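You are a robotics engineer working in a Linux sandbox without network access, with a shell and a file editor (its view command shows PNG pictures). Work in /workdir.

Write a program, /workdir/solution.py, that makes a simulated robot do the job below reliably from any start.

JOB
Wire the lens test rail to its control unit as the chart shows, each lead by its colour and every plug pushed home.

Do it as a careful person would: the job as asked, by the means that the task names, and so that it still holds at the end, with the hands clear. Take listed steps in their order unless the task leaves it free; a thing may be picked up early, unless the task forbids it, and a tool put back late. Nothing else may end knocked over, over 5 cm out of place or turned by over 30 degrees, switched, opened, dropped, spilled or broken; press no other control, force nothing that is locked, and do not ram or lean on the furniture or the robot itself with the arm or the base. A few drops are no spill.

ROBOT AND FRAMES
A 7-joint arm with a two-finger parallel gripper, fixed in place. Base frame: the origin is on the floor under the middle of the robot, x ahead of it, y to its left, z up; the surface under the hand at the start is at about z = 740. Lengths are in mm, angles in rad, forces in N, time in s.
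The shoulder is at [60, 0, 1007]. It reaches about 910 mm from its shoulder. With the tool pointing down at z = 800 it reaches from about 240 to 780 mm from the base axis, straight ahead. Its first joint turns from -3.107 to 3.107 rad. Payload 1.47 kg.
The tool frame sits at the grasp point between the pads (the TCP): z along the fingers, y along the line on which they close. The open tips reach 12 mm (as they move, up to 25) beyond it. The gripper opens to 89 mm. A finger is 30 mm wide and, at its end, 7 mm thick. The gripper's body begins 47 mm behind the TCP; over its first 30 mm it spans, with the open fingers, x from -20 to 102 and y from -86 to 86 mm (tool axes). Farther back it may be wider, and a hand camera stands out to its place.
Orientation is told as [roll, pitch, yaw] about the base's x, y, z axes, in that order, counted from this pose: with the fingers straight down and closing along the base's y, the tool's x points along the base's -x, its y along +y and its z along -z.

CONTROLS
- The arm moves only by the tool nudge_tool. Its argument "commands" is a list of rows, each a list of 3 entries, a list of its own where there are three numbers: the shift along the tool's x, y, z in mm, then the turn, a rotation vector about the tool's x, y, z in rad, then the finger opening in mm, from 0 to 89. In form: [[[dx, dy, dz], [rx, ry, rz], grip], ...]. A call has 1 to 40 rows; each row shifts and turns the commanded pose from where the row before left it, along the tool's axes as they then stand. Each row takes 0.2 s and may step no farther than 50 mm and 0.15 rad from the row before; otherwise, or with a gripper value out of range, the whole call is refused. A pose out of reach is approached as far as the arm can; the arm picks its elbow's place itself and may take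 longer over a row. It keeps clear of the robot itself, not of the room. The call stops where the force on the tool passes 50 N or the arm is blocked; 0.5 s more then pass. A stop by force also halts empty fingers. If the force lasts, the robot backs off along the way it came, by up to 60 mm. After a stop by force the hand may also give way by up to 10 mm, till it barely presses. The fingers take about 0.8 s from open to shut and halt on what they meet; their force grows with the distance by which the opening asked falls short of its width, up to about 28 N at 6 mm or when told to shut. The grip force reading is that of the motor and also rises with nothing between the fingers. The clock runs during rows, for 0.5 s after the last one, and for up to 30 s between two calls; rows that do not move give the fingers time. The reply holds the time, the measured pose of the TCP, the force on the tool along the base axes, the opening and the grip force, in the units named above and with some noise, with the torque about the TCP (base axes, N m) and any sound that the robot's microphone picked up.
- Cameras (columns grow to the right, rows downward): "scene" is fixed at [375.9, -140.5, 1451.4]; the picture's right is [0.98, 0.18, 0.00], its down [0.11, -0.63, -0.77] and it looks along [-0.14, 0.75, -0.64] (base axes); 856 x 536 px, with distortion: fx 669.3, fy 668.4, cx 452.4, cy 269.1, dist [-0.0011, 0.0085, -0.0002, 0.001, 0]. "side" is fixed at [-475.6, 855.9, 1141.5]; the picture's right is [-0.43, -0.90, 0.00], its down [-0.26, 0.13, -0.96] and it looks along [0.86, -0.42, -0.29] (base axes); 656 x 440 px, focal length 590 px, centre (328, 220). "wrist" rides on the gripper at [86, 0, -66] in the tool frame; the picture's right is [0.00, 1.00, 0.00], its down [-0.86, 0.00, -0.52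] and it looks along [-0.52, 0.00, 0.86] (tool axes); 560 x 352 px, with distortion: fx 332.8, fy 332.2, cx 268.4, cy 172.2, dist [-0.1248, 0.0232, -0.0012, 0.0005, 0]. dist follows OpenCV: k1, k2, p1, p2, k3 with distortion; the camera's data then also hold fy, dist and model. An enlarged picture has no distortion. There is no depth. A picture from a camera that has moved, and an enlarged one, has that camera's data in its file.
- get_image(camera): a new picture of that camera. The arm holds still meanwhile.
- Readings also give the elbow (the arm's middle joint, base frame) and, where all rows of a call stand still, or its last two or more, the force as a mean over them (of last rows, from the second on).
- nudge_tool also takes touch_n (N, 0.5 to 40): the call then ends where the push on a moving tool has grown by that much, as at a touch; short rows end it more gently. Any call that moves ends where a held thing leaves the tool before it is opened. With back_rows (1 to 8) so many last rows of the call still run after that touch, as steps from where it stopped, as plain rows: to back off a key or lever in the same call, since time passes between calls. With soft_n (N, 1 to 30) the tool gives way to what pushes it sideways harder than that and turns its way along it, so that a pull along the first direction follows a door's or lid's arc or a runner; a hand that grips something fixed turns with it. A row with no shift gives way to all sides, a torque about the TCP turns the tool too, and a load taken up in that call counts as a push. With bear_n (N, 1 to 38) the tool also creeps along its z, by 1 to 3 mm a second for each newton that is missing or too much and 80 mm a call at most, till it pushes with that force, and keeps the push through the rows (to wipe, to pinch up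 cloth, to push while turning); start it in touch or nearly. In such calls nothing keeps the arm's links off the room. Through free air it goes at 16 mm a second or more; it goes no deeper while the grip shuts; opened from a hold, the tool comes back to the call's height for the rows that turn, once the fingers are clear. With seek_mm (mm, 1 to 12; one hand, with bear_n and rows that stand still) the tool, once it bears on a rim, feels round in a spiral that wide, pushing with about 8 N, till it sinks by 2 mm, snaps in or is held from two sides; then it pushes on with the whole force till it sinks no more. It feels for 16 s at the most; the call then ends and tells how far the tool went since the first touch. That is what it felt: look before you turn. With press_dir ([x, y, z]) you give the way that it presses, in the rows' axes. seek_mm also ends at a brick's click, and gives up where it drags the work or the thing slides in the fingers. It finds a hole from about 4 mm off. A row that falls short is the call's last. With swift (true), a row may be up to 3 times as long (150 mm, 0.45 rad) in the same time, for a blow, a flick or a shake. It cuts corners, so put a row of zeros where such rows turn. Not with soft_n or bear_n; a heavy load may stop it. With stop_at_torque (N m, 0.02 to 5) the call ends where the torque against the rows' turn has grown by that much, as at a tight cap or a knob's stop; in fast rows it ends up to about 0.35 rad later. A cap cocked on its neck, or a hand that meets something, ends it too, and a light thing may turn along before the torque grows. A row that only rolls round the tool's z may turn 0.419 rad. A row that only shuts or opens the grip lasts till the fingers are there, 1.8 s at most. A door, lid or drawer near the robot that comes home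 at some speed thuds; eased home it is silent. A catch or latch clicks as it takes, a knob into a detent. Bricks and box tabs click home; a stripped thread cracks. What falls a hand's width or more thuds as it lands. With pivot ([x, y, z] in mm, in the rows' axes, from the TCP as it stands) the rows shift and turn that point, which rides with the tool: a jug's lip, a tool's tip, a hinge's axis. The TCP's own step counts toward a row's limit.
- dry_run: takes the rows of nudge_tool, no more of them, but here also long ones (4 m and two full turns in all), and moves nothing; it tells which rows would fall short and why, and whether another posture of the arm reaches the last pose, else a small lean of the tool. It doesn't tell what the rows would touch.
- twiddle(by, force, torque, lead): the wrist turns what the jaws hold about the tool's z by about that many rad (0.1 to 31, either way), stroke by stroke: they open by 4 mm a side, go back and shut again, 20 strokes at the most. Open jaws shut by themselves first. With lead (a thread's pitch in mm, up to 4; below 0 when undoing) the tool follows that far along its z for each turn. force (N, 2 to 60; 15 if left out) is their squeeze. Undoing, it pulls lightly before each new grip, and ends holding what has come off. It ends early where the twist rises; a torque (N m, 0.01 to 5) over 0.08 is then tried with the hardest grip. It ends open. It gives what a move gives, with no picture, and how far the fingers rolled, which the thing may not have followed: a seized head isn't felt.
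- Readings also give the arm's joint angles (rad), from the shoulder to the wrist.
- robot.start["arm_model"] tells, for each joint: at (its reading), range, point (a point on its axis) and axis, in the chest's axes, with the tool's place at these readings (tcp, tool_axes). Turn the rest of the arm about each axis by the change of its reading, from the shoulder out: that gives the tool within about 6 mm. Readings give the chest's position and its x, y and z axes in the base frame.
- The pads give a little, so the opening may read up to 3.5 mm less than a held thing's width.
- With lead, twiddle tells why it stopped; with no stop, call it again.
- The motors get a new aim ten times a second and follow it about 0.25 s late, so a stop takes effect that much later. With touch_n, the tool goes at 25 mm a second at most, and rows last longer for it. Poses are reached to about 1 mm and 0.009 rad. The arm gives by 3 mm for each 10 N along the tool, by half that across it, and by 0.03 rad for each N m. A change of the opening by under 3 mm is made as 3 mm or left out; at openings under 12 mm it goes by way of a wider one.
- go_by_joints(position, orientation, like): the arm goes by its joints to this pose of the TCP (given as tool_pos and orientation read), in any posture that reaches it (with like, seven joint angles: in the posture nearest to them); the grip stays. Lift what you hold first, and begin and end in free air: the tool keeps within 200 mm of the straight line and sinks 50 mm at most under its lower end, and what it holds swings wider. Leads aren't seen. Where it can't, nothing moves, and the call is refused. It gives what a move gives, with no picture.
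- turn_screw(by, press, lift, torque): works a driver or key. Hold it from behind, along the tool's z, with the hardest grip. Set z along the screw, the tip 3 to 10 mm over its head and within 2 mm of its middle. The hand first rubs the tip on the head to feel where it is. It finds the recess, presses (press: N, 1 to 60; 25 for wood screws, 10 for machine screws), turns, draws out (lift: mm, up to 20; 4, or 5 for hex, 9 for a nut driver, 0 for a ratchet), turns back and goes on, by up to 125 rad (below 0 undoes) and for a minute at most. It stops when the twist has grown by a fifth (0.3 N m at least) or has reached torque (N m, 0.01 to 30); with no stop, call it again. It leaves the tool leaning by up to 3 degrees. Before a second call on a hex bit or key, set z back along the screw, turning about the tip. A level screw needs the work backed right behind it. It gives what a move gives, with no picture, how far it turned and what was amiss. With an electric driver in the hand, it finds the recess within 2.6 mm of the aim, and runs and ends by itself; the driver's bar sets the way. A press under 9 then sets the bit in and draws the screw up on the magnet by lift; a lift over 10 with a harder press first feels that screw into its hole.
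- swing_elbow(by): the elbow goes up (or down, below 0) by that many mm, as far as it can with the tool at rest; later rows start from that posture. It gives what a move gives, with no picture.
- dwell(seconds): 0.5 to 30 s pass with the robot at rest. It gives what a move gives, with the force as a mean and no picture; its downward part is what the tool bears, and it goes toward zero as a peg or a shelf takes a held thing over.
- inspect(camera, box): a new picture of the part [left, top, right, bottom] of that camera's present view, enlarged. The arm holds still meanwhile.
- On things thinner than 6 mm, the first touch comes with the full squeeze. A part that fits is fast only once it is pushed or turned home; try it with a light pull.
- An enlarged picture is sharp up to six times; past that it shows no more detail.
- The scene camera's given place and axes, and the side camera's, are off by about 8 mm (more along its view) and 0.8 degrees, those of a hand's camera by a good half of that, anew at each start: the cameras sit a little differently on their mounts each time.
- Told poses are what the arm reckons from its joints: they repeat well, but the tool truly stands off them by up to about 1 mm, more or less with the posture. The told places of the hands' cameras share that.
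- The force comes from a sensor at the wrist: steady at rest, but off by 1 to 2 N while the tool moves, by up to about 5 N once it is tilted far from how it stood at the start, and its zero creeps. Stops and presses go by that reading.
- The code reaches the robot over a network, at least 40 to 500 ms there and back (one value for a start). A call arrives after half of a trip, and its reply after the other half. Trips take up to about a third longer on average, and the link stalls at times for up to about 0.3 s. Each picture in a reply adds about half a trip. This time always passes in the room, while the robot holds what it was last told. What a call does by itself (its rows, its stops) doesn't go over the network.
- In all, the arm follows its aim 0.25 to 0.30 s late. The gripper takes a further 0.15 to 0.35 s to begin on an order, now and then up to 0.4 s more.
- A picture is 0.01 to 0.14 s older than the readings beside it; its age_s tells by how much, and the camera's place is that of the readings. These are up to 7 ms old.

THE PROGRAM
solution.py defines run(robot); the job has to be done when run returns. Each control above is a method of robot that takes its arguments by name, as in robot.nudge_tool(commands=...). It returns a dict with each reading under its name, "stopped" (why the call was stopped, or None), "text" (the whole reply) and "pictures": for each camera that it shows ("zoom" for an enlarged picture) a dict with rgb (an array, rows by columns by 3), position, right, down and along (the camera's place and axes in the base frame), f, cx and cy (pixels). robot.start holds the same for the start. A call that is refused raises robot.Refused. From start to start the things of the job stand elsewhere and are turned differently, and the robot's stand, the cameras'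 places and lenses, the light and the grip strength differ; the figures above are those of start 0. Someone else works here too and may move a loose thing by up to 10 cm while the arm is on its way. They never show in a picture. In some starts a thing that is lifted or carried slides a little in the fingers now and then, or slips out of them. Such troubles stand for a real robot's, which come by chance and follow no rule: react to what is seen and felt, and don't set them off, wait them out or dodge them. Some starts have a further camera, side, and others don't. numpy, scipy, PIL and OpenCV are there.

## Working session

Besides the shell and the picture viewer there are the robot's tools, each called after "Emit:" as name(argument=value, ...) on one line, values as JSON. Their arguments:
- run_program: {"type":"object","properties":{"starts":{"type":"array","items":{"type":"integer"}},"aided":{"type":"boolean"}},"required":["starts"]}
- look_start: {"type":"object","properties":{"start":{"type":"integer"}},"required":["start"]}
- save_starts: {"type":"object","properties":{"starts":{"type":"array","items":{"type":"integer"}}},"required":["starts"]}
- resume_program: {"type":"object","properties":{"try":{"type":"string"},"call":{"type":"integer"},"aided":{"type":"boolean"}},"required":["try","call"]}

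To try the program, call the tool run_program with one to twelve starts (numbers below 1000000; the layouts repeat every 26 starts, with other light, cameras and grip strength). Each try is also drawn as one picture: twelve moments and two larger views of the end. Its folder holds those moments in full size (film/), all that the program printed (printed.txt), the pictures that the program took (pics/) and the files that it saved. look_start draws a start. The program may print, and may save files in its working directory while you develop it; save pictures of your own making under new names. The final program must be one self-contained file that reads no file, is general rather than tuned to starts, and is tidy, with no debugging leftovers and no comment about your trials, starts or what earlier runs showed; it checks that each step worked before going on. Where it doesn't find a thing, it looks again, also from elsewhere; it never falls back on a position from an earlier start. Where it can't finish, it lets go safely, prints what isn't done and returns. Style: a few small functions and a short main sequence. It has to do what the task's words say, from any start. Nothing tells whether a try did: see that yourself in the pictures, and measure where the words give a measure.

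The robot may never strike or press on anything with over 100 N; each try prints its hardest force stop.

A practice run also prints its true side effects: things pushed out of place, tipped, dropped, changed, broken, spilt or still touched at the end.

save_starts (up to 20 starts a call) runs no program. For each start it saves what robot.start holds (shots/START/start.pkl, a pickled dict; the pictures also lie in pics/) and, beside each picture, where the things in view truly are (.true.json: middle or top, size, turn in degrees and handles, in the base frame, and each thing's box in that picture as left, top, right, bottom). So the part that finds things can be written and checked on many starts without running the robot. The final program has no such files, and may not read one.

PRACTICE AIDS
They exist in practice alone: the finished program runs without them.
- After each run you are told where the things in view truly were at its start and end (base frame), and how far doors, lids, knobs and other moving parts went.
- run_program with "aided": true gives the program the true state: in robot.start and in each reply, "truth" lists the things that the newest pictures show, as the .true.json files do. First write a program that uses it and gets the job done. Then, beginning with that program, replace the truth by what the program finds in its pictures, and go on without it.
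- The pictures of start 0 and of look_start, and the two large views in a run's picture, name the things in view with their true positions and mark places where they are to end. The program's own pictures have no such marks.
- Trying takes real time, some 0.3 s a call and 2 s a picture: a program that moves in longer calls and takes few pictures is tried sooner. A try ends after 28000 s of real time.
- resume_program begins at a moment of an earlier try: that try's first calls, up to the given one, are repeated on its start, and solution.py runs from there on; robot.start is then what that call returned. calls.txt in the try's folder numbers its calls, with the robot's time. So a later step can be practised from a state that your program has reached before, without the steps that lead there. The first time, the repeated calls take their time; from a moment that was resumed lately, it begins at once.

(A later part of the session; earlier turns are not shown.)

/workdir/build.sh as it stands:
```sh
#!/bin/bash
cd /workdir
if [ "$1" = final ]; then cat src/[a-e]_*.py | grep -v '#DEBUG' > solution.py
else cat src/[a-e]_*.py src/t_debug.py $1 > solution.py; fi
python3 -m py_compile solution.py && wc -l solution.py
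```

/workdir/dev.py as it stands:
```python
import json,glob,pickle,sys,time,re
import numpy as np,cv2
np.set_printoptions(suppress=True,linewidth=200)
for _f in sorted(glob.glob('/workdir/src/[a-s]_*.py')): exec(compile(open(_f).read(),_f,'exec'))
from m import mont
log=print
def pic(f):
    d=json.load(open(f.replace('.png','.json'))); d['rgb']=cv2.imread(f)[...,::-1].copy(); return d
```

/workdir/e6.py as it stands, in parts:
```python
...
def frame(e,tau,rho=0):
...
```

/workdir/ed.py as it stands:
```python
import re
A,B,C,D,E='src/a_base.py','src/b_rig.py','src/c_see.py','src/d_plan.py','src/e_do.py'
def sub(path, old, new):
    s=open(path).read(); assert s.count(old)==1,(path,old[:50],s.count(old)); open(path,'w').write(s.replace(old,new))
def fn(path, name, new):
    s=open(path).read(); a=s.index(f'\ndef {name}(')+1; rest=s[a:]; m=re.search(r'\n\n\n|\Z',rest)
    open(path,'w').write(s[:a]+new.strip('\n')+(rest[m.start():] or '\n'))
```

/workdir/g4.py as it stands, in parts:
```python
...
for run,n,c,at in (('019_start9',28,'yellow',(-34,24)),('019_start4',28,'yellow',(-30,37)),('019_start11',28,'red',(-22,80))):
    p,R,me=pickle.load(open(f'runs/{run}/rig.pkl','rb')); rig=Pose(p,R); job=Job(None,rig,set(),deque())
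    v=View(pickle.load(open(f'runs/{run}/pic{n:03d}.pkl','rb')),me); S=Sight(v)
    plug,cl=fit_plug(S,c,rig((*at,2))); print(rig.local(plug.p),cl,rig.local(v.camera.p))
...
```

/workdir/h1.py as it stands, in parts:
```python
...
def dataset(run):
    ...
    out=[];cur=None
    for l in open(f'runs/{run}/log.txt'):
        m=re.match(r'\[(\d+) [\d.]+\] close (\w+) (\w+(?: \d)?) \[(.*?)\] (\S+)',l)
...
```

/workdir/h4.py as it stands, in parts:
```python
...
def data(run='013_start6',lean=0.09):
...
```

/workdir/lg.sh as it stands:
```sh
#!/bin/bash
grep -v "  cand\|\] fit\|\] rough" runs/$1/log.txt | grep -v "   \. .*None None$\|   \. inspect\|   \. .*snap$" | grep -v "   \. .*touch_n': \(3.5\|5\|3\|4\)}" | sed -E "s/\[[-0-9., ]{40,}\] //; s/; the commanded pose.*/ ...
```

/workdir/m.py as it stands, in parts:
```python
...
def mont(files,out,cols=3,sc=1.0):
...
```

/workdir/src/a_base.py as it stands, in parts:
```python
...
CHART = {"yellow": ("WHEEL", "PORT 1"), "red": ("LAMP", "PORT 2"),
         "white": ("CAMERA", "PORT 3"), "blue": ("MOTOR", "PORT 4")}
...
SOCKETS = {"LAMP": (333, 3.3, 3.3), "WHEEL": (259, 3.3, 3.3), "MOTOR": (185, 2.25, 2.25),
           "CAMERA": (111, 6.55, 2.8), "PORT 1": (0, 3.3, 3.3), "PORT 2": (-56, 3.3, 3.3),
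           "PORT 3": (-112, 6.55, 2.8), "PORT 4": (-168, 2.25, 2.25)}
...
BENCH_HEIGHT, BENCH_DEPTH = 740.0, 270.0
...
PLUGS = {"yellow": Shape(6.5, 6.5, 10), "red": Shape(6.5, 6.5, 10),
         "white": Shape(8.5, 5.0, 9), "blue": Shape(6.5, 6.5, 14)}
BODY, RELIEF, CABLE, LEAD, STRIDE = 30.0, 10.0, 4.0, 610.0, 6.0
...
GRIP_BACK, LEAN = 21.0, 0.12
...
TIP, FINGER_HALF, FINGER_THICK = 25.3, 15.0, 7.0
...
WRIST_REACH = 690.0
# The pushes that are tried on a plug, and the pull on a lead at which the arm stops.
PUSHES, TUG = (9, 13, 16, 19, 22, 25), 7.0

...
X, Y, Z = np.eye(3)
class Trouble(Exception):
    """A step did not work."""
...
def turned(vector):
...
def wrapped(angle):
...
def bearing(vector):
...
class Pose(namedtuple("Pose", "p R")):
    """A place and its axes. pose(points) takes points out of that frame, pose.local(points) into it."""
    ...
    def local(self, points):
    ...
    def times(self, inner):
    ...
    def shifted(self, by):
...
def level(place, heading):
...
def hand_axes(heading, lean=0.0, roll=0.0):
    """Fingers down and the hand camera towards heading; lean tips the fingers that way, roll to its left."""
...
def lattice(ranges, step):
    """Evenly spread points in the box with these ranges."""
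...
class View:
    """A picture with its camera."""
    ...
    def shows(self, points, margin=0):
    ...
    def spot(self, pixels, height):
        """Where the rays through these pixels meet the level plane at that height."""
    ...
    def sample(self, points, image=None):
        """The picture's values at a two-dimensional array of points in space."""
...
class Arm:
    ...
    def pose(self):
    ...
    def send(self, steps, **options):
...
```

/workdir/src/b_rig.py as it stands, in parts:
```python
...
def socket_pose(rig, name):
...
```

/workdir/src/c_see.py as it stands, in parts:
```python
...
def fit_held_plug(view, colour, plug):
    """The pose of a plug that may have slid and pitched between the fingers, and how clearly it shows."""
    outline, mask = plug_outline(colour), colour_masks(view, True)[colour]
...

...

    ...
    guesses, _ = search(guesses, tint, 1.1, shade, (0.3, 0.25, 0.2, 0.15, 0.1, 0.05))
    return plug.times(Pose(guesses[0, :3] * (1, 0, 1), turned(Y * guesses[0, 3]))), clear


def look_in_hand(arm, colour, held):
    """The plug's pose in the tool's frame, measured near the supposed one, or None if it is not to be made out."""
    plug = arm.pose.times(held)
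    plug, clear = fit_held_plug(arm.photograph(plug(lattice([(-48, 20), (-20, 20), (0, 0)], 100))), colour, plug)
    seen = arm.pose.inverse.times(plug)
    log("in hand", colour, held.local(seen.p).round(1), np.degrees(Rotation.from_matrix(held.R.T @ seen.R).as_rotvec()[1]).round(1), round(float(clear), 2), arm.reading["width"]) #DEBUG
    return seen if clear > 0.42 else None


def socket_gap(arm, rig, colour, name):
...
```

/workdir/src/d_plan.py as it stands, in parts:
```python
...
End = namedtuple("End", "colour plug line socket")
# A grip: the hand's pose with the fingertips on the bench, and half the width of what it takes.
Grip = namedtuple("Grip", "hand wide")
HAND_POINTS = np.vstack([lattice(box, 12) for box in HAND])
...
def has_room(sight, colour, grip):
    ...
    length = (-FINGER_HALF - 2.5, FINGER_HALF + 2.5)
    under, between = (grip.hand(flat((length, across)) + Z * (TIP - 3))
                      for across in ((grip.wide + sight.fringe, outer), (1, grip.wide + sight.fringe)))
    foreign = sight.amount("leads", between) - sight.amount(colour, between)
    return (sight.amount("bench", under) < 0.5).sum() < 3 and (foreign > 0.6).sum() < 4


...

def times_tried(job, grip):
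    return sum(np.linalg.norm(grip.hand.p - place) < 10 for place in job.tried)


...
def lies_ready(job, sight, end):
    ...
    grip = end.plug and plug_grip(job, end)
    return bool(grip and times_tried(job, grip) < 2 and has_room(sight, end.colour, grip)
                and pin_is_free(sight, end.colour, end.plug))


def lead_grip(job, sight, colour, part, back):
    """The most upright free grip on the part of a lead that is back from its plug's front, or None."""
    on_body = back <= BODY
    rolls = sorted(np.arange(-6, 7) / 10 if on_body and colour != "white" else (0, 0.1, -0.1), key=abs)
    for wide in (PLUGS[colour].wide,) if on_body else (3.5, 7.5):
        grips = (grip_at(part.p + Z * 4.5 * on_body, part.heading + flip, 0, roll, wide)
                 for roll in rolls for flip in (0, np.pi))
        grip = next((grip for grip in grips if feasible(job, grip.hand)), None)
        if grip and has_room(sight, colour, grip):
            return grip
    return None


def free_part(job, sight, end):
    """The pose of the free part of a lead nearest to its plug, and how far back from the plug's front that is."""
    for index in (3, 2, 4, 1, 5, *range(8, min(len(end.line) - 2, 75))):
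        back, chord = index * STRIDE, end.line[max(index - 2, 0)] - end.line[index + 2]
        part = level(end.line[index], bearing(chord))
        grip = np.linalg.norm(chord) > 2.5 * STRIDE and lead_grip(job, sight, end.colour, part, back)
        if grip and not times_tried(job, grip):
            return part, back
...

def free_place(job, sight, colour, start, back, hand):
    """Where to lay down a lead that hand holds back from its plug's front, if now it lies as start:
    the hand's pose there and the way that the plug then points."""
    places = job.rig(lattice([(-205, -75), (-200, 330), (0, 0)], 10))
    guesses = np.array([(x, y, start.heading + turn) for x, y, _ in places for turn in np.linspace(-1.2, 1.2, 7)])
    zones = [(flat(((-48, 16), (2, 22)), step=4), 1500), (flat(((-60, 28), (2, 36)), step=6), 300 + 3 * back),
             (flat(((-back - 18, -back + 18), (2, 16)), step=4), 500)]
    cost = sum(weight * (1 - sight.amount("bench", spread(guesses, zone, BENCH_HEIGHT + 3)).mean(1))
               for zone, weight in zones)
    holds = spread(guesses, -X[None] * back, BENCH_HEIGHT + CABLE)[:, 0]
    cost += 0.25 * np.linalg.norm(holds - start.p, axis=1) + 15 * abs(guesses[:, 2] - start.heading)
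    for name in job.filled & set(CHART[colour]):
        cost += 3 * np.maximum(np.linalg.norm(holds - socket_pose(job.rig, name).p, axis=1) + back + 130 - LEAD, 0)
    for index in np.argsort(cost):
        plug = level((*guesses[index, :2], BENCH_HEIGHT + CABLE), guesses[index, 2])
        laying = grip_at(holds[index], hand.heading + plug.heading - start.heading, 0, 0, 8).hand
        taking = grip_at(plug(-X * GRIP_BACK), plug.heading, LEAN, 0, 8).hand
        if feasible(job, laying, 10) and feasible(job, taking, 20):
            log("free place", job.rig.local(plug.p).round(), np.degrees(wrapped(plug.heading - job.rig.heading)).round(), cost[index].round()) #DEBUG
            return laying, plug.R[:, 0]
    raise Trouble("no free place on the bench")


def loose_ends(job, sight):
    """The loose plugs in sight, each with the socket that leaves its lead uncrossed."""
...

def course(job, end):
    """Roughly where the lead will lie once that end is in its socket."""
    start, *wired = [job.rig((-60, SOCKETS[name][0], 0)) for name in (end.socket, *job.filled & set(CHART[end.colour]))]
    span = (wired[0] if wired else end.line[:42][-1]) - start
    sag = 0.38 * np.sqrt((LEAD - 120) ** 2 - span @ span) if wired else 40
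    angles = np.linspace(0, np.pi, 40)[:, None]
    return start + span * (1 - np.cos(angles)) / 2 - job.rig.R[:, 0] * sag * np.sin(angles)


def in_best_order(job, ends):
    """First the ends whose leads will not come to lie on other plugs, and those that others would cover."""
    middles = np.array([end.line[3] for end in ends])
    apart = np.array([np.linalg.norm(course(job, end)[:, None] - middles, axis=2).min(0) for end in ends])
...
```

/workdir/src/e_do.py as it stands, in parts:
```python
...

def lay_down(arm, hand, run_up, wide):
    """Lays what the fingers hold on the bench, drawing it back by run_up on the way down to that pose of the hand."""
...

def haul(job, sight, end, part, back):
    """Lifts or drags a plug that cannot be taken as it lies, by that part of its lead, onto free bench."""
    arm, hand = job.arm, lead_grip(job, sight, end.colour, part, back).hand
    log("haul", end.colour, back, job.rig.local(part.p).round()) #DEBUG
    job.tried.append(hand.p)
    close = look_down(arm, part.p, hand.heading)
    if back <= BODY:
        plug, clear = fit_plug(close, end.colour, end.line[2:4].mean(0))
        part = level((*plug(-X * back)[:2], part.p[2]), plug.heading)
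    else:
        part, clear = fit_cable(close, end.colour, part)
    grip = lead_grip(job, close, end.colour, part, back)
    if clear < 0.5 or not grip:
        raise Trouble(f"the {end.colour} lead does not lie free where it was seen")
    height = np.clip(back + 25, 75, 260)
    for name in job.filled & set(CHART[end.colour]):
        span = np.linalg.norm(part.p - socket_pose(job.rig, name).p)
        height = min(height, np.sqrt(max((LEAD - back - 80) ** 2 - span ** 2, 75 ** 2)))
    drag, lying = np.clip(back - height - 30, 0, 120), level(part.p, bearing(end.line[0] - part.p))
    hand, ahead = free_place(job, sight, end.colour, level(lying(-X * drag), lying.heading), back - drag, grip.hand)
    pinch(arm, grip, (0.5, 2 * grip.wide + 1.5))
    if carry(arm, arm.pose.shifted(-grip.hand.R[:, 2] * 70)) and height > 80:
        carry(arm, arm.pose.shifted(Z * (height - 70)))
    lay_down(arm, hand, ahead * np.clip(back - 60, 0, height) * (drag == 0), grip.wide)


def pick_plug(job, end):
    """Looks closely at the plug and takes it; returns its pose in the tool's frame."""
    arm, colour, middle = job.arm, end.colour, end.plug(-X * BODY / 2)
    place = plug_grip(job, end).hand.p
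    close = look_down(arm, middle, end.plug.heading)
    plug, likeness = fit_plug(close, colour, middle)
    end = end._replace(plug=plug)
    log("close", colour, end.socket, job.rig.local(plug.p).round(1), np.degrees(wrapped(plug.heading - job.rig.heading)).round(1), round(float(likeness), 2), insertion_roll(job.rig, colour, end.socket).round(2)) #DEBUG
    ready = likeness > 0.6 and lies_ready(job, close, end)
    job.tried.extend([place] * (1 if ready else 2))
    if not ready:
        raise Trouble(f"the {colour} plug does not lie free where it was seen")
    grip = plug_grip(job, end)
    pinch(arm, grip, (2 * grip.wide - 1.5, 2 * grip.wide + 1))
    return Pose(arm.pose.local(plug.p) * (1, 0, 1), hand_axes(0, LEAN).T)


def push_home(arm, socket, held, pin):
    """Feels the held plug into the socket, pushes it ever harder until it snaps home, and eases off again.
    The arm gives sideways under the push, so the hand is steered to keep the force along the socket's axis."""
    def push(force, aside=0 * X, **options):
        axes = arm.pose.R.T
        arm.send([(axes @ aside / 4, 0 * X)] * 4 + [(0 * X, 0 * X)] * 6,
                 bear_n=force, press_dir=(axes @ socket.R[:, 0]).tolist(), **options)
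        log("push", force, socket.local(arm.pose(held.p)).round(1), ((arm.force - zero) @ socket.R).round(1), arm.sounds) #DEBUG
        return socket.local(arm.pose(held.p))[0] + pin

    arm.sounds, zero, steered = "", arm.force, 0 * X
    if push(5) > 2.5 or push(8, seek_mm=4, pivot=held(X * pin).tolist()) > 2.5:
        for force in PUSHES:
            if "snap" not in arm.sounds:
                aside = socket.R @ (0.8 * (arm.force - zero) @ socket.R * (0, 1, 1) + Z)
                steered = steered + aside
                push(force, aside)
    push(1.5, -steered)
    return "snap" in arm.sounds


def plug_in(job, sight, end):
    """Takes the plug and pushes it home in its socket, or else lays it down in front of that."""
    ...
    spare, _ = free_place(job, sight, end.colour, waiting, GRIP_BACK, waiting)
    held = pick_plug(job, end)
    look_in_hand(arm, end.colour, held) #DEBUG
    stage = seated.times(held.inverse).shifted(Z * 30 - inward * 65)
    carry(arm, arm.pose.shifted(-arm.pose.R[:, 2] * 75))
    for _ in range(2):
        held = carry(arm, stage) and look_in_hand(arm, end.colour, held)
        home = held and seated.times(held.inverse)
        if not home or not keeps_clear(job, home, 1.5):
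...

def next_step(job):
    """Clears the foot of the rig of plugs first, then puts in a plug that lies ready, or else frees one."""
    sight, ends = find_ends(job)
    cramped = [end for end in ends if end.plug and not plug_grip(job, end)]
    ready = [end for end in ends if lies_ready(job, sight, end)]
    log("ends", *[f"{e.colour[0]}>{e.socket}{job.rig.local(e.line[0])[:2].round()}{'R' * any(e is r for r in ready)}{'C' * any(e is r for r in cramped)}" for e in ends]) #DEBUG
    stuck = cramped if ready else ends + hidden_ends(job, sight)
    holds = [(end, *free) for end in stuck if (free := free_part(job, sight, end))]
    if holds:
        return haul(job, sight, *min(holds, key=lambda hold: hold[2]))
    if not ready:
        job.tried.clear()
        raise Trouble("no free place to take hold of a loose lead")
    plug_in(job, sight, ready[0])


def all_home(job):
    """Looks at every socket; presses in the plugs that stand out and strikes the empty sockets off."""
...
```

View /workdir/view/m.jpg

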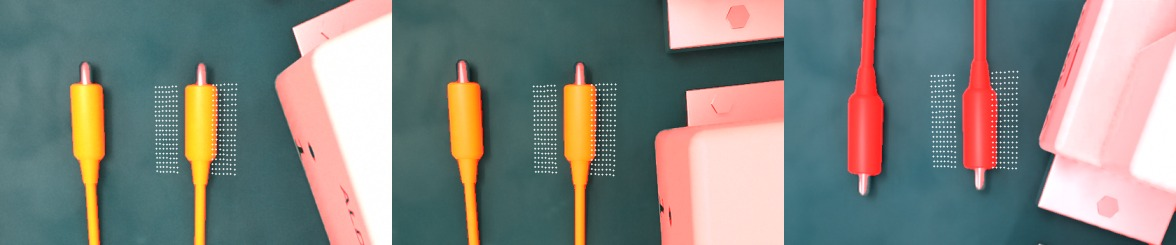

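```bash
cd /workdir && cat > sv.py <<'E'
from dev import *
run=sys.argv[1]; lo,hi=(int(sys.argv[2]),int(sys.argv[3])) if len(sys.argv)>3 else (0,9999); k=float(sys.argv[4]) if len(sys.argv)>4 else 2.2
p,R,me=pickle.load(open(f'runs/{run}/rig.pkl','rb')); rig=Pose(p,R)
L=lambda n:View(pickle.load(open(f'runs/{run}/pic{n:03d}.pkl','rb')),me)
lines=open(f'runs/{run}/log.txt').read().split('\n'); ims=[]; last=None
for i,l in enumerate(lines):
    m=re.match(r'\[(\d+) .*\] ends',l)
    if not m or not lo<=int(m[1])<=hi: continue
    n=int(m[1]); nxt=next((x for x in lines[i+1:] if re.search(r'\] (haul|close|TROUBLE)',x)),'] ').split('] ',1)[1].split('[')[0][:22]
    xs,ys=np.arange(10,-290,-k),np.arange(440,-330,-k)
    P=rig(np.dstack([*np.meshgrid(xs,ys,indexing='ij'),np.full((len(xs),len(ys)),4.)]))
    im=np.uint8(np.max([L(j).sample(P) for j in (n-1,n)],0))[...,::-1].copy()
    if last is not None and (abs(cv2.blur(im,(3,3)).astype(int)-last).max(2)>50).sum()<25: ims.pop()
    last=cv2.blur(im,(3,3)).astype(int); cv2.putText(im,f'{n} {nxt}',(3,len(xs)-4),0,0.45,(255,0,255),1); ims.append(im)
mont(ims,'view/m.jpg',int(1400//len(ys)),1)
E
python3 sv.py 019_start3;  ./lg.sh 019_start3 | grep "haul\|TROUBLE\|width [0-9]\.\|width 1[45789]" | tr '\n' ';'
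```

```text
34 width 17.1;193 haul white 84.0 [-226,-18,2];202 width 2.8;222 width 17.1;242 haul blue 132.0 [-196,84,2];251 width 2.8;262 haul blue 48.0 [-65,53,2];271 width 0.0;273 TROUBLE the fingers did not take what they should;277 haul blue 60.0 [-58,44,2];286 width 0.0;288 TROUBLE the fingers did not take what they should;292 haul blue 72.0 [-72,63,2];301 width 0.0;303 TROUBLE the fingers did not take what they should;307 haul blue 318.0 [-157,1,2];316 width 3.1;326 haul blue 72.0 [-58,31,2];335 width 0.9;342 haul blue 24.0 [-89,49,2];345 TROUBLE the blue lead does not lie free where it was seen;349 haul blue 48.0 [-74,30,2];358 width 3.1;
```

View /workdir/view/m.jpg

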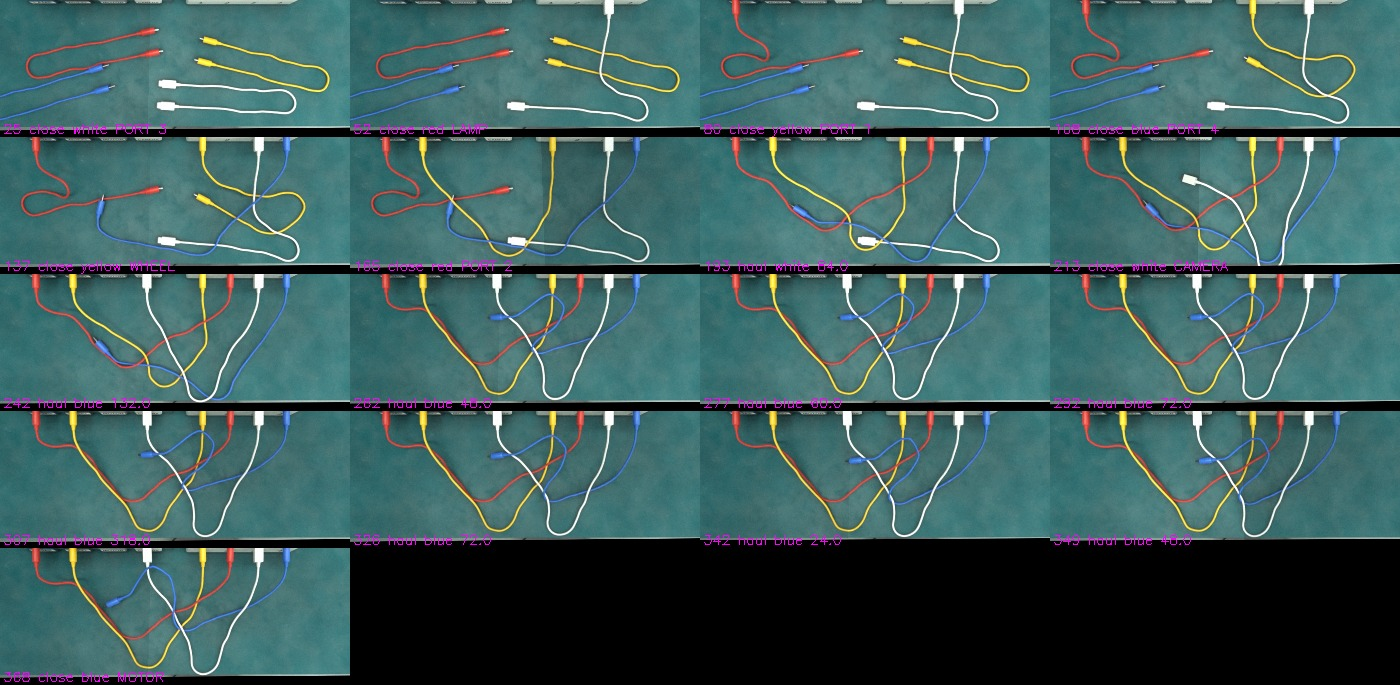

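```bash
cd /workdir && python3 sv.py 019_start4 && cp view/m.jpg view/a.jpg && python3 sv.py 019_start11 && python3 -c "
import cv2,numpy as np
a,b=cv2.imread('view/a.jpg'),cv2.imread('view/m.jpg'); cv2.imwrite('view/m.jpg',np.vstack([a,b]))"
```

```text
(no output)
```

View /workdir/view/m.jpg

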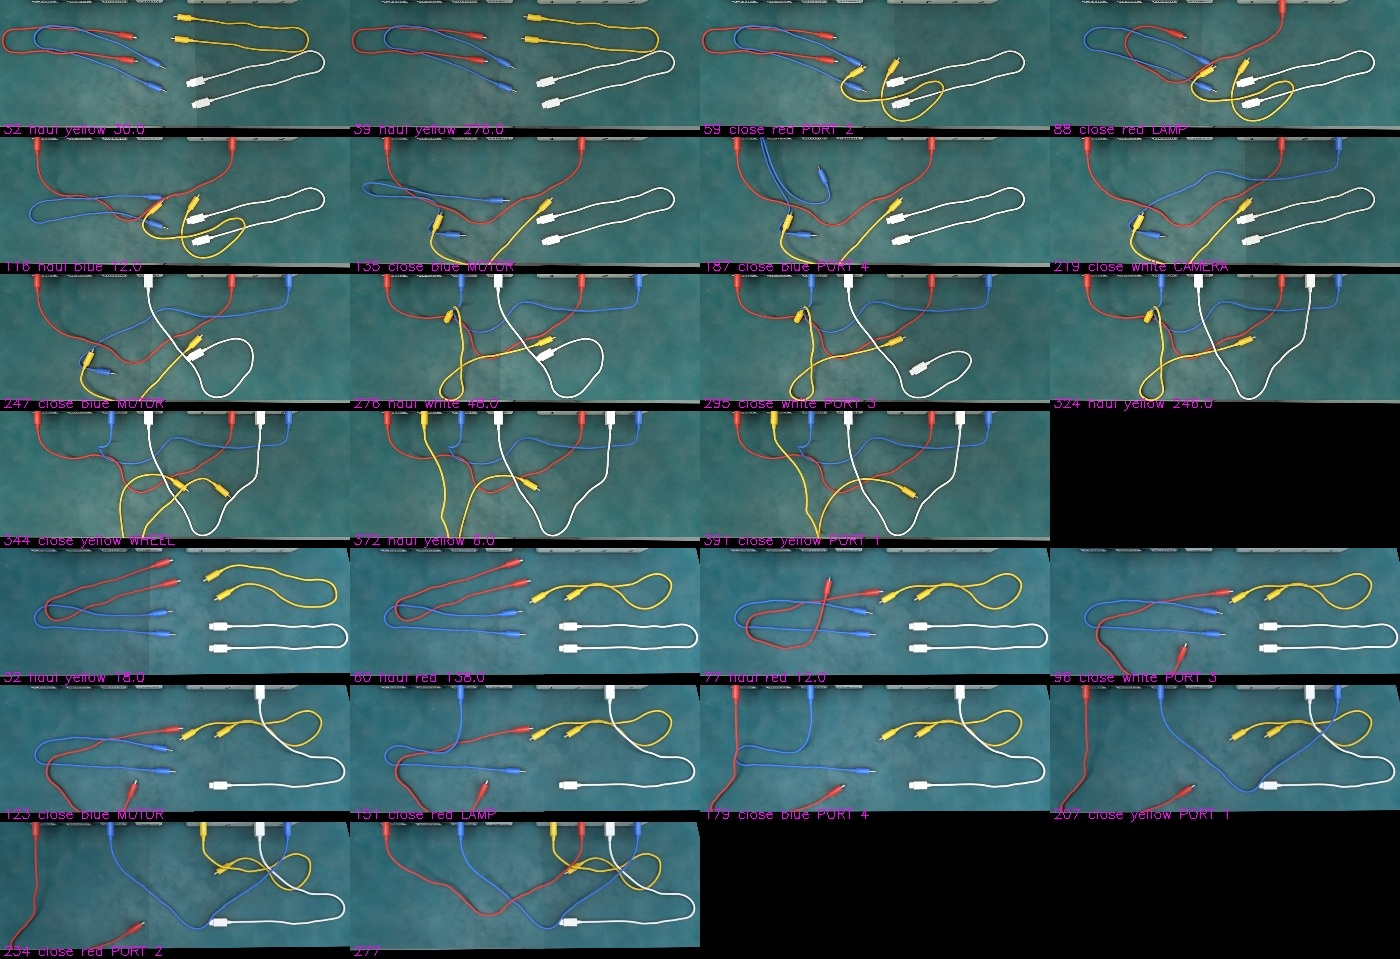

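```bash
cd /workdir && python3 - <<'E'
from ed import *
# --- grips
sub(D,'''# A grip: the hand's pose with the fingertips on the bench, and half the width of what it takes.
Grip = namedtuple("Grip", "hand wide")''','''# A grip: the hand's pose with the fingertips down, half the width of what it takes, and where that lies.
Grip = namedtuple("Grip", "hand wide spot")''')
fn(D,'grip_at','''
def grip_at(place, heading, lean, roll, wide, raised=0.0):
    """The grip round place, on the axis of something that lies on the bench; the fingertips are raised off that."""
    axes = hand_axes(heading, lean, roll)
    outer = opening_for(wide) / 2 + FINGER_THICK
    corners = lattice([(-FINGER_HALF, FINGER_HALF), (-outer, outer), (TIP, TIP)], 100) @ axes.T
    height = BENCH_HEIGHT + raised - corners[:, 2].min()
    return Grip(Pose(place + axes[:, 2] * (height - place[2]) / axes[2, 2], axes), wide, level(place, heading))
''')
sub(D,'''    under, between = (grip.hand(flat((length, across)) + Z * (TIP - 3))
                      for across in ((grip.wide + sight.fringe, outer), (1, grip.wide + sight.fringe)))
''','''    under = grip.spot(flat((length, (grip.wide + sight.fringe, outer))))
    between = grip.spot(flat((length, (1, grip.wide + sight.fringe))))
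''')
sub(D,'''def times_tried(''','''def lies_on_top(sight, colour, plug):
    """Whether nothing lies on the plug's body, and no more than a cable beside it."""
    wide = PLUGS[colour].wide
    top = sight.amount(colour, plug(flat(((-BODY + 2, -2), (1, wide - 3)))))
    beside = sight.amount("bench", plug(flat(((-BODY - 5, 0), (wide + sight.fringe, wide + 12))))).reshape(2, -1)
    return top.min() > 0.3 and beside.mean(1).min() > 0.4


def times_tried(''')
sub(D,'''    return bool(grip and times_tried(job, grip) < 2 and has_room(sight, end.colour, grip)
                and pin_is_free(sight, end.colour, end.plug))''','''    return bool(grip and times_tried(job, grip) < 2 and has_room(sight, end.colour, grip))''')
fn(D,'lead_grip','''
def lead_grip(job, sight, colour, part, back):
    """The most upright free grip on the part of a lead that is back from its plug's front, or None.
    Where cables lie beside a plug, the fingertips stay above them."""
    def upright(place, rolls, wide, raised=0.0):
        grips = (grip_at(place, part.heading + flip, 0, roll, wide, raised) for roll in rolls for flip in (0, np.pi))
        return next((grip for grip in grips if feasible(job, grip.hand)), None)

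    def with_room(*grips):
        return next((grip for grip in grips if grip and has_room(sight, colour, grip)), None)

    if back > BODY:
        return with_room(*[upright(part.p, (0, 0.1, -0.1), wide) for wide in (3.5, 7.5)])
    wide, high, _ = PLUGS[colour]
    axis = part.shifted(Z * (BENCH_HEIGHT + high - part.p[2]))
    grip = with_room(upright(axis.p, sorted(np.arange(-6, 7) / (30 if colour == "white" else 10), key=abs), wide))
    if not grip and back == 3 * STRIDE and lies_on_top(sight, colour, Pose(axis(X * back), axis.R)):
        return upright(axis.p, (0,), wide, CABLE + 2.8)
    return grip
''')
sub(D,'''    for index in (3, 2, 4, 1, 5, *range(8, min(len(end.line) - 2, 75))):
        back, chord = index * STRIDE, end.line[max(index - 2, 0)] - end.line[index + 2]
''','''    for index in (3, 4, 2, 5, 1, *range(8, min(len(end.line) - 2, 75))):
        back, chord = index * STRIDE, np.subtract(*end.line[max(index - 2, 0):index + 3][[0, -1]])
''')
fn(D,'free_place','''
def free_place(job, sight, colour, start, back, hand):
    """Where to lay down a lead that hand holds back from its plug's front, if now it lies as start:
    the hand's pose there and the plug's."""
    places = job.rig(lattice([(-205, -75), (-240, 370), (0, 0)], 10))
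    guesses = np.array([(x, y, start.heading + turn) for x, y, _ in places for turn in np.linspace(-1.2, 1.2, 7)])
    zones = [(((-48, 16), (2, 22)), 4, 1500), (((-60, 28), (2, 36)), 6, 300 + 3 * back),
             (((-back - 18, -back + 18), (2, 16)), 4, 500), (((-back - 100, -back), (3, 9)), 6, 100)]
    cost = sum(weight * (1 - sight.amount("bench", spread(guesses, flat(zone, step=step), BENCH_HEIGHT + 3)).mean(1))
               for zone, step, weight in zones)
    holds = spread(guesses, -X[None] * back, BENCH_HEIGHT + CABLE)[:, 0]
    cost += 0.25 * np.linalg.norm(holds - start.p, axis=1) + 15 * abs(guesses[:, 2] - start.heading)
    for name in job.filled:
        apart = np.linalg.norm(holds - socket_pose(job.rig, name).p, axis=1)
        cost += 2 * np.maximum(150 - apart, 0) + 3 * np.maximum(apart + back + 130 - LEAD, 0) * (name in CHART[colour])
    for index in np.argsort(cost):
        plug = level((*guesses[index, :2], BENCH_HEIGHT + PLUGS[colour].high), guesses[index, 2])
        laying = grip_at(holds[index], hand.heading + plug.heading - start.heading, 0, 0, 8).hand
        taking = grip_at(plug(-X * GRIP_BACK), plug.heading, LEAN, 0, 8).hand
        if feasible(job, laying, 10) and feasible(job, taking, 15):
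            log("free place", job.rig.local(plug.p).round(), np.degrees(wrapped(plug.heading - job.rig.heading)).round(), cost[index].round()) #DEBUG
            return laying, plug
    raise Trouble("no free place on the bench")
''')
fn(D,'course','''
def course(job, end):
    """Roughly where the lead will lie once that end is in its socket; between two sockets it hangs in a V."""
    names = [end.socket, *job.filled & set(CHART[end.colour])]
    corners = [job.rig((x, SOCKETS[name][0], 0)) for name, xs in zip(names, ((0, -85), (-85, 0))) for x in xs]
    if len(names) == 1:
        corners.append(end.line[:36][-1])
    else:
        depth = np.sqrt((LEAD - 160) ** 2 - np.sum((corners[1] - corners[2]) ** 2)) / 2
        corners.insert(2, (corners[1] + corners[2]) / 2 - job.rig.R[:, 0] * depth)
    return np.vstack([np.linspace(a, b, 20) for a, b in zip(corners, corners[1:])])
''')
fn(D,'in_best_order','''
def in_best_order(job, sight, ends):
    """First the ends whose leads will not come to lie on other plugs, and those that others would cover.
    Of a lead's two ends, the one for the socket on its own side goes first, and all first ends before the second."""
    def drawback(end):
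        own, other = sorted(CHART[end.colour], key=lambda name: name != end.socket)
        x, (_, y, _) = job.rig.local(end.line[3])[0], job.rig.local(end.line[:50][-1])
        blocked = end.plug and plug_grip(job, end) and not lies_ready(job, sight, end)
        crossing = abs(SOCKETS[own][0] - y) > abs(SOCKETS[other][0] - y)
        return 0.4 * bool(blocked) + (1 if other in job.filled else 1.6 * crossing - 0.002 * x)

    middles = np.array([end.line[3] for end in ends])
    apart = np.array([np.linalg.norm(course(job, end)[:, None] - middles, axis=2).min(0) for end in ends])
    covers = np.exp(-(apart / 35) ** 2) * (1 - np.eye(len(ends)))
    return [ends[i] for i in np.argsort(covers.sum(1) - 0.2 * covers.sum(0) + [drawback(end) for end in ends])]
''')
# --- seeing
fn(C,'look_in_hand','''
def look_in_hand(arm, colour, held):
    """The plug's pose in the tool's frame, measured near the supposed one, or None if it is not to be made out."""
    plug = arm.pose.times(held)
    view = arm.photograph(plug(lattice([(-48, 20), (-20, 20), (0, 0)], 100)))
    shift, pitch, clear = fit_held_plug(view, colour, plug)
    log("in hand", colour, shift.round(1), np.degrees(pitch).round(1), round(float(clear), 2), arm.reading["width"]) #DEBUG
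    return held.times(Pose(shift, turned(Y * pitch * (abs(pitch) > PITCH_DOUBT)))) if clear > 0.42 else None
''')
sub(C,'"""The pose of a plug that may have slid and pitched between the fingers, and how clearly it shows."""','"""How far a plug has slid and pitched between the fingers, and how clearly it shows."""')
sub(C,'    return plug.times(Pose(guesses[0, :3] * (1, 0, 1), turned(Y * guesses[0, 3]))), clear','    return guesses[0, :3] * (1, 0, 1), guesses[0, 3], clear')
sub(A,'''# The pushes that are tried on a plug, and the pull on a lead at which the arm stops.
PUSHES, TUG = (9, 13, 16, 19, 22, 25), 7.0''','''# The pushes that are tried on a plug, each with the angle by which it is rocked meanwhile.
PUSHES = ((12, 0), (16, 0), (20, 0), (20, 0.05), (22, 0.1), (25, 0.05))
# The pull on a lead at which the arm stops, and the least pitch of a held plug that the camera can tell.
TUG, PITCH_DOUBT = 7.0, 0.1''')
# --- doing
sub(E,'''def lay_down(''','''def lift(job, back):
    """Lifts what the fingers hold off the bench, first drawing it by back from under whatever lies on its front."""
    arm = job.arm
    if back.any() and keeps_clear(job, arm.pose.shifted(back), 2):
        carry(arm, arm.pose.shifted(back + Z * 6))
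    return carry(arm, arm.pose.shifted(-arm.pose.R[:, 2] * 70))


def lay_down(''')
fn(E,'haul','''
def haul(job, sight, end, part, back):
    """Lifts or drags a plug that cannot be taken as it lies, by that part of its lead, onto free bench.
    Returns the end as it should then lie."""
    arm, hand = job.arm, lead_grip(job, sight, end.colour, part, back).hand
    log("haul", end.colour, back, job.rig.local(part.p).round()) #DEBUG
    job.tried.append(hand.p)
    close = look_down(arm, part.p, hand.heading)
    if back <= BODY:
        plug, clear = fit_plug(close, end.colour, end.line[2:4].mean(0))
        part = level(plug(-X * back), plug.heading)
    else:
        part, clear = fit_cable(close, end.colour, part)
    grip = lead_grip(job, close, end.colour, part, back)
    if clear < 0.5 or not grip:
        raise Trouble(f"the {end.colour} lead does not lie free where it was seen")
    height = np.clip(back + 25, 75, 260)
    for name in job.filled & set(CHART[end.colour]):
        span = np.linalg.norm(part.p - socket_pose(job.rig, name).p)
        height = min(height, np.sqrt(max((LEAD - back - 80) ** 2 - span ** 2, 75 ** 2)))
    drag = np.clip(back - height - 30, 0, 120)
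    lying = part if back <= BODY else level(part.p, bearing(end.line[0] - part.p))
    hand, plug = free_place(job, sight, end.colour, level(lying(-X * drag), lying.heading), back - drag, grip.hand)
    pinch(arm, grip, (2 * grip.wide - 3 if back <= BODY else 0.5, 2 * grip.wide + 1.5))
    if lift(job, -part.R[:, 0] * 25 * (back > 2 * STRIDE)) and height > 80:
        carry(arm, arm.pose.shifted(Z * (height - 75)))
    lay_down(arm, hand, plug.R[:, 0] * np.clip(back - 60, 0, height) * (drag == 0), grip.wide)
    return end._replace(plug=plug)
''')
fn(E,'pick_plug','''
def pick_plug(job, end):
    """Looks closely at the plug, takes it and lifts it; returns its pose in the tool's frame."""
    arm, colour, middle = job.arm, end.colour, end.plug(-X * BODY / 2)
    place = plug_grip(job, end).hand.p
    close = look_down(arm, middle, end.plug.heading)
    near = [plug for plug in find_plugs(close, job.rig, colour) if np.linalg.norm(plug(-X * BODY / 2) - middle) < 25]
    end = end._replace(plug=near[0] if near else None)
    log("close", colour, end.socket, *[(job.rig.local(plug.p).round(1), np.degrees(wrapped(plug.heading - job.rig.heading)).round(1).item()) for plug in near]) #DEBUG
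    ready = lies_ready(job, close, end)
    job.tried.extend([place] * (1 if ready else 2))
    if not ready:
        raise Trouble(f"the {colour} plug does not lie free where it was expected")
    grip = plug_grip(job, end)
    pinch(arm, grip, (2 * grip.wide - 1.5, 2 * grip.wide + 1))
    held = Pose(arm.pose.local(end.plug.p) * (1, 0, 1), hand_axes(0, LEAN).T)
    lift(job, -end.plug.R[:, 0] * 30 * (not pin_is_free(close, colour, end.plug)))
    return held
''')
fn(E,'push_home','''
def push_home(arm, socket, held, pin):
    """Feels the held plug into the socket, pushes it ever harder until it snaps home, and eases off again.
    The arm gives sideways under the push, so the hand is steered to keep the force along the socket's axis."""
    def push(force, aside=0 * X, rock=0.0, **options):
        axes = arm.pose.R.T
        turns = [axes @ socket.R[:, 1] * rock * part for part in [-0.25] * 4 + [0.25] * 7 + [-0.25] * 3 if rock]
        arm.send([(axes @ aside / 4, 0 * X)] * 4 + [(0 * X, turn) for turn in turns] + [(0 * X, 0 * X)] * 6,
                 bear_n=force, press_dir=(axes @ socket.R[:, 0]).tolist(), pivot=held(X * pin).tolist(), **options)
        log("push", force, socket.local(arm.pose(held.p)).round(1), ((arm.force - zero) @ socket.R).round(1), arm.sounds) #DEBUG
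        return socket.local(arm.pose(held.p))[0] + pin

    arm.sounds, zero, steered = "", arm.force, 0 * X
    if push(7) > 2.8 or push(8, seek_mm=4) > 2.8:
        for force, rock in PUSHES:
            if "snap" not in arm.sounds:
                aside = socket.R @ (0.8 * (arm.force - zero) @ socket.R * (0, 1, 1) + Z * (not rock))
                steered = steered + aside
                push(force, aside, rock)
    push(1.5, -steered)
    return "snap" in arm.sounds
''')
sub(E,'''    held = pick_plug(job, end)
    look_in_hand(arm, end.colour, held) #DEBUG
    stage = seated.times(held.inverse).shifted(Z * 30 - inward * 65)
    carry(arm, arm.pose.shifted(-arm.pose.R[:, 2] * 75))
    for _ in range(2):
        held = carry(arm, stage) and look_in_hand(arm, end.colour, held)
''','''    taken = pick_plug(job, end)
    stage = seated.times(taken.inverse).shifted(Z * 30 - inward * 65)
    for _ in range(2):
        held = carry(arm, stage) and look_in_hand(arm, end.colour, taken)
''')
sub(E,'in_best_order(job, ends)','in_best_order(job, sight, ends)')
fn(E,'next_step','''
def next_step(job):
    """Puts in the first plug that lies ready or can be freed by a hold near it; else frees one by any hold."""
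    sight, ends = find_ends(job)
    log("ends", *[f"{e.colour[0]}>{e.socket}{job.rig.local(e.line[0])[:2].round()}{'R' if lies_ready(job, sight, e) else 'C' * bool(e.plug and not plug_grip(job, e))}" for e in ends]) #DEBUG
    for end in ends:
        if lies_ready(job, sight, end):
            return plug_in(job, sight, end)
        free = free_part(job, sight, end)
        if free and free[1] < 100:
            return plug_in(job, sight, haul(job, sight, end, *free))
    holds = [(end, *free) for end in ends + hidden_ends(job, sight) if (free := free_part(job, sight, end))]
    if not holds:
        job.tried.clear()
        raise Trouble("no free place to take hold of a loose lead")
    haul(job, sight, *min(holds, key=lambda hold: hold[2]))
''')
E
./build.sh; cat > x13.py <<'E'
from dev import *
import dev
dev.log=lambda *a:None
def show(S,rig,tag,filled=()):
    out=tag; t=time.time(); job=Job(None,rig,set(filled),deque())
    for e in in_best_order(job,S,loose_ends(job,S)):
        r=lies_ready(job,S,e); c=e.plug and not plug_grip(job,e)
        out+=f" {e.colour[0]}{rig.local(e.line[0])[0]:.0f}>{e.socket[0]+e.socket[-1]}{'' if r else 'C' if c else 'X'}"
        if not r and (f:=free_part(job,S,e)):
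            g=lead_grip(job,S,e.colour,*f); out+=f'({f[1]:.0f},{abs(g.hand.R[2,1]):.1f},{g.hand.p[2]-765:.0f})'
    print(out,round(time.time()-t,1))
if __name__=='__main__':
  for run in sorted(glob.glob('runs/012_start*/data.pkl')):
    D=pickle.load(open(run,'rb')); rig=Pose(*D['rig']); show(Sight(View(D['ov'],D['err'])),rig,run[14:16])
  for run,n,F in (('019_start3',193,'PORT 3,LAMP,PORT 1,PORT 4,WHEEL,PORT 2'),('019_start3',242,'PORT 3,LAMP,PORT 1,PORT 4,WHEEL,PORT 2,CAMERA'),('019_start11',277,'PORT 3,LAMP,PORT 1,PORT 4,MOTOR,PORT 2'),('019_start4',276,'LAMP,PORT 4,MOTOR,PORT 2,CAMERA')):
    p,R,me=pickle.load(open(f'runs/{run}/rig.pkl','rb'))
    show(Sight(*[View(pickle.load(open(f'runs/{run}/pic{k:03d}.pkl','rb')),me) for k in (n-1,n)]),Pose(p,R),str(n),F.split(','))
E
python3 x13.py
```

```text
1087 solution.py
1/ r-61>LP y-121>P1 w-170>P3 b-83>MR b-131>P4 r-106>P2X(18,0.0,7) w-216>CA y-169>WL 1.6
10 r-55>LPC(18,0.3,4) b-96>MRX(18,0.0,7) y-57>P1C(18,0.3,4) w-181>P3 r-100>P2 w-229>CA y-103>WL b-143>P4 1.6
11 b-129>MR r-17>LPC(18,0.6,6) w-161>P3 y-57>P1C(18,0.3,4) y-98>WL r-61>P2 b-177>P4 w-210>CA 1.8
13 y-89>P1 w-163>P3 r-181>LP b-147>MRX(18,0.0,7) y-134>WL w-210>CA b-194>P4X(18,0.0,7) r-227>P2 1.8
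3/ r-56>LP w-174>P3 y-76>P1 b-135>MRX(18,0.0,7) y-122>WL r-103>P2 b-181>P4 w-223>CA 1.7
4/ r-71>LPX(18,0.0,7) y-27>P1C(18,0.5,6) w-173>P3 b-134>MR y-75>WL w-220>CA r-123>P2 b-186>P4 1.8
5/ r-63>LP w-190>P3 y-40>P1C(18,0.4,5) b-173>MR y-87>WL w-232>CA r-111>P2 b-220>P4 1.7
6/ r-56>LP w-167>P3 b-176>MR y-45>P1C(18,0.3,4) y-94>WL r-102>P2 w-216>CA b-219>P4 1.7
8/ r-47>LPC(18,0.3,4) b-167>MR y-60>P1 w-162>P3 r-94>P2 y-105>WL b-205>P4 w-212>CA 1.2
9/ r-72>LP w-159>P3 y-28>P1C(18,0.5,6) b-179>MR r-120>P2 y-72>WL w-200>CA b-227>P4 1.3
193 w-217>CAX(18,0.0,7) b-144>MRX(18,0.0,7) 0.6
242 b-138>MRX(18,0.0,7) 0.3
277 y-81>WLX(18,0.0,7) w-210>CAX(18,0.0,7) 0.5
276 w-173>P3X(18,0.0,7) y-96>P1X(18,0.0,7) y-130>P1X(246,0.0,0) 0.8
```

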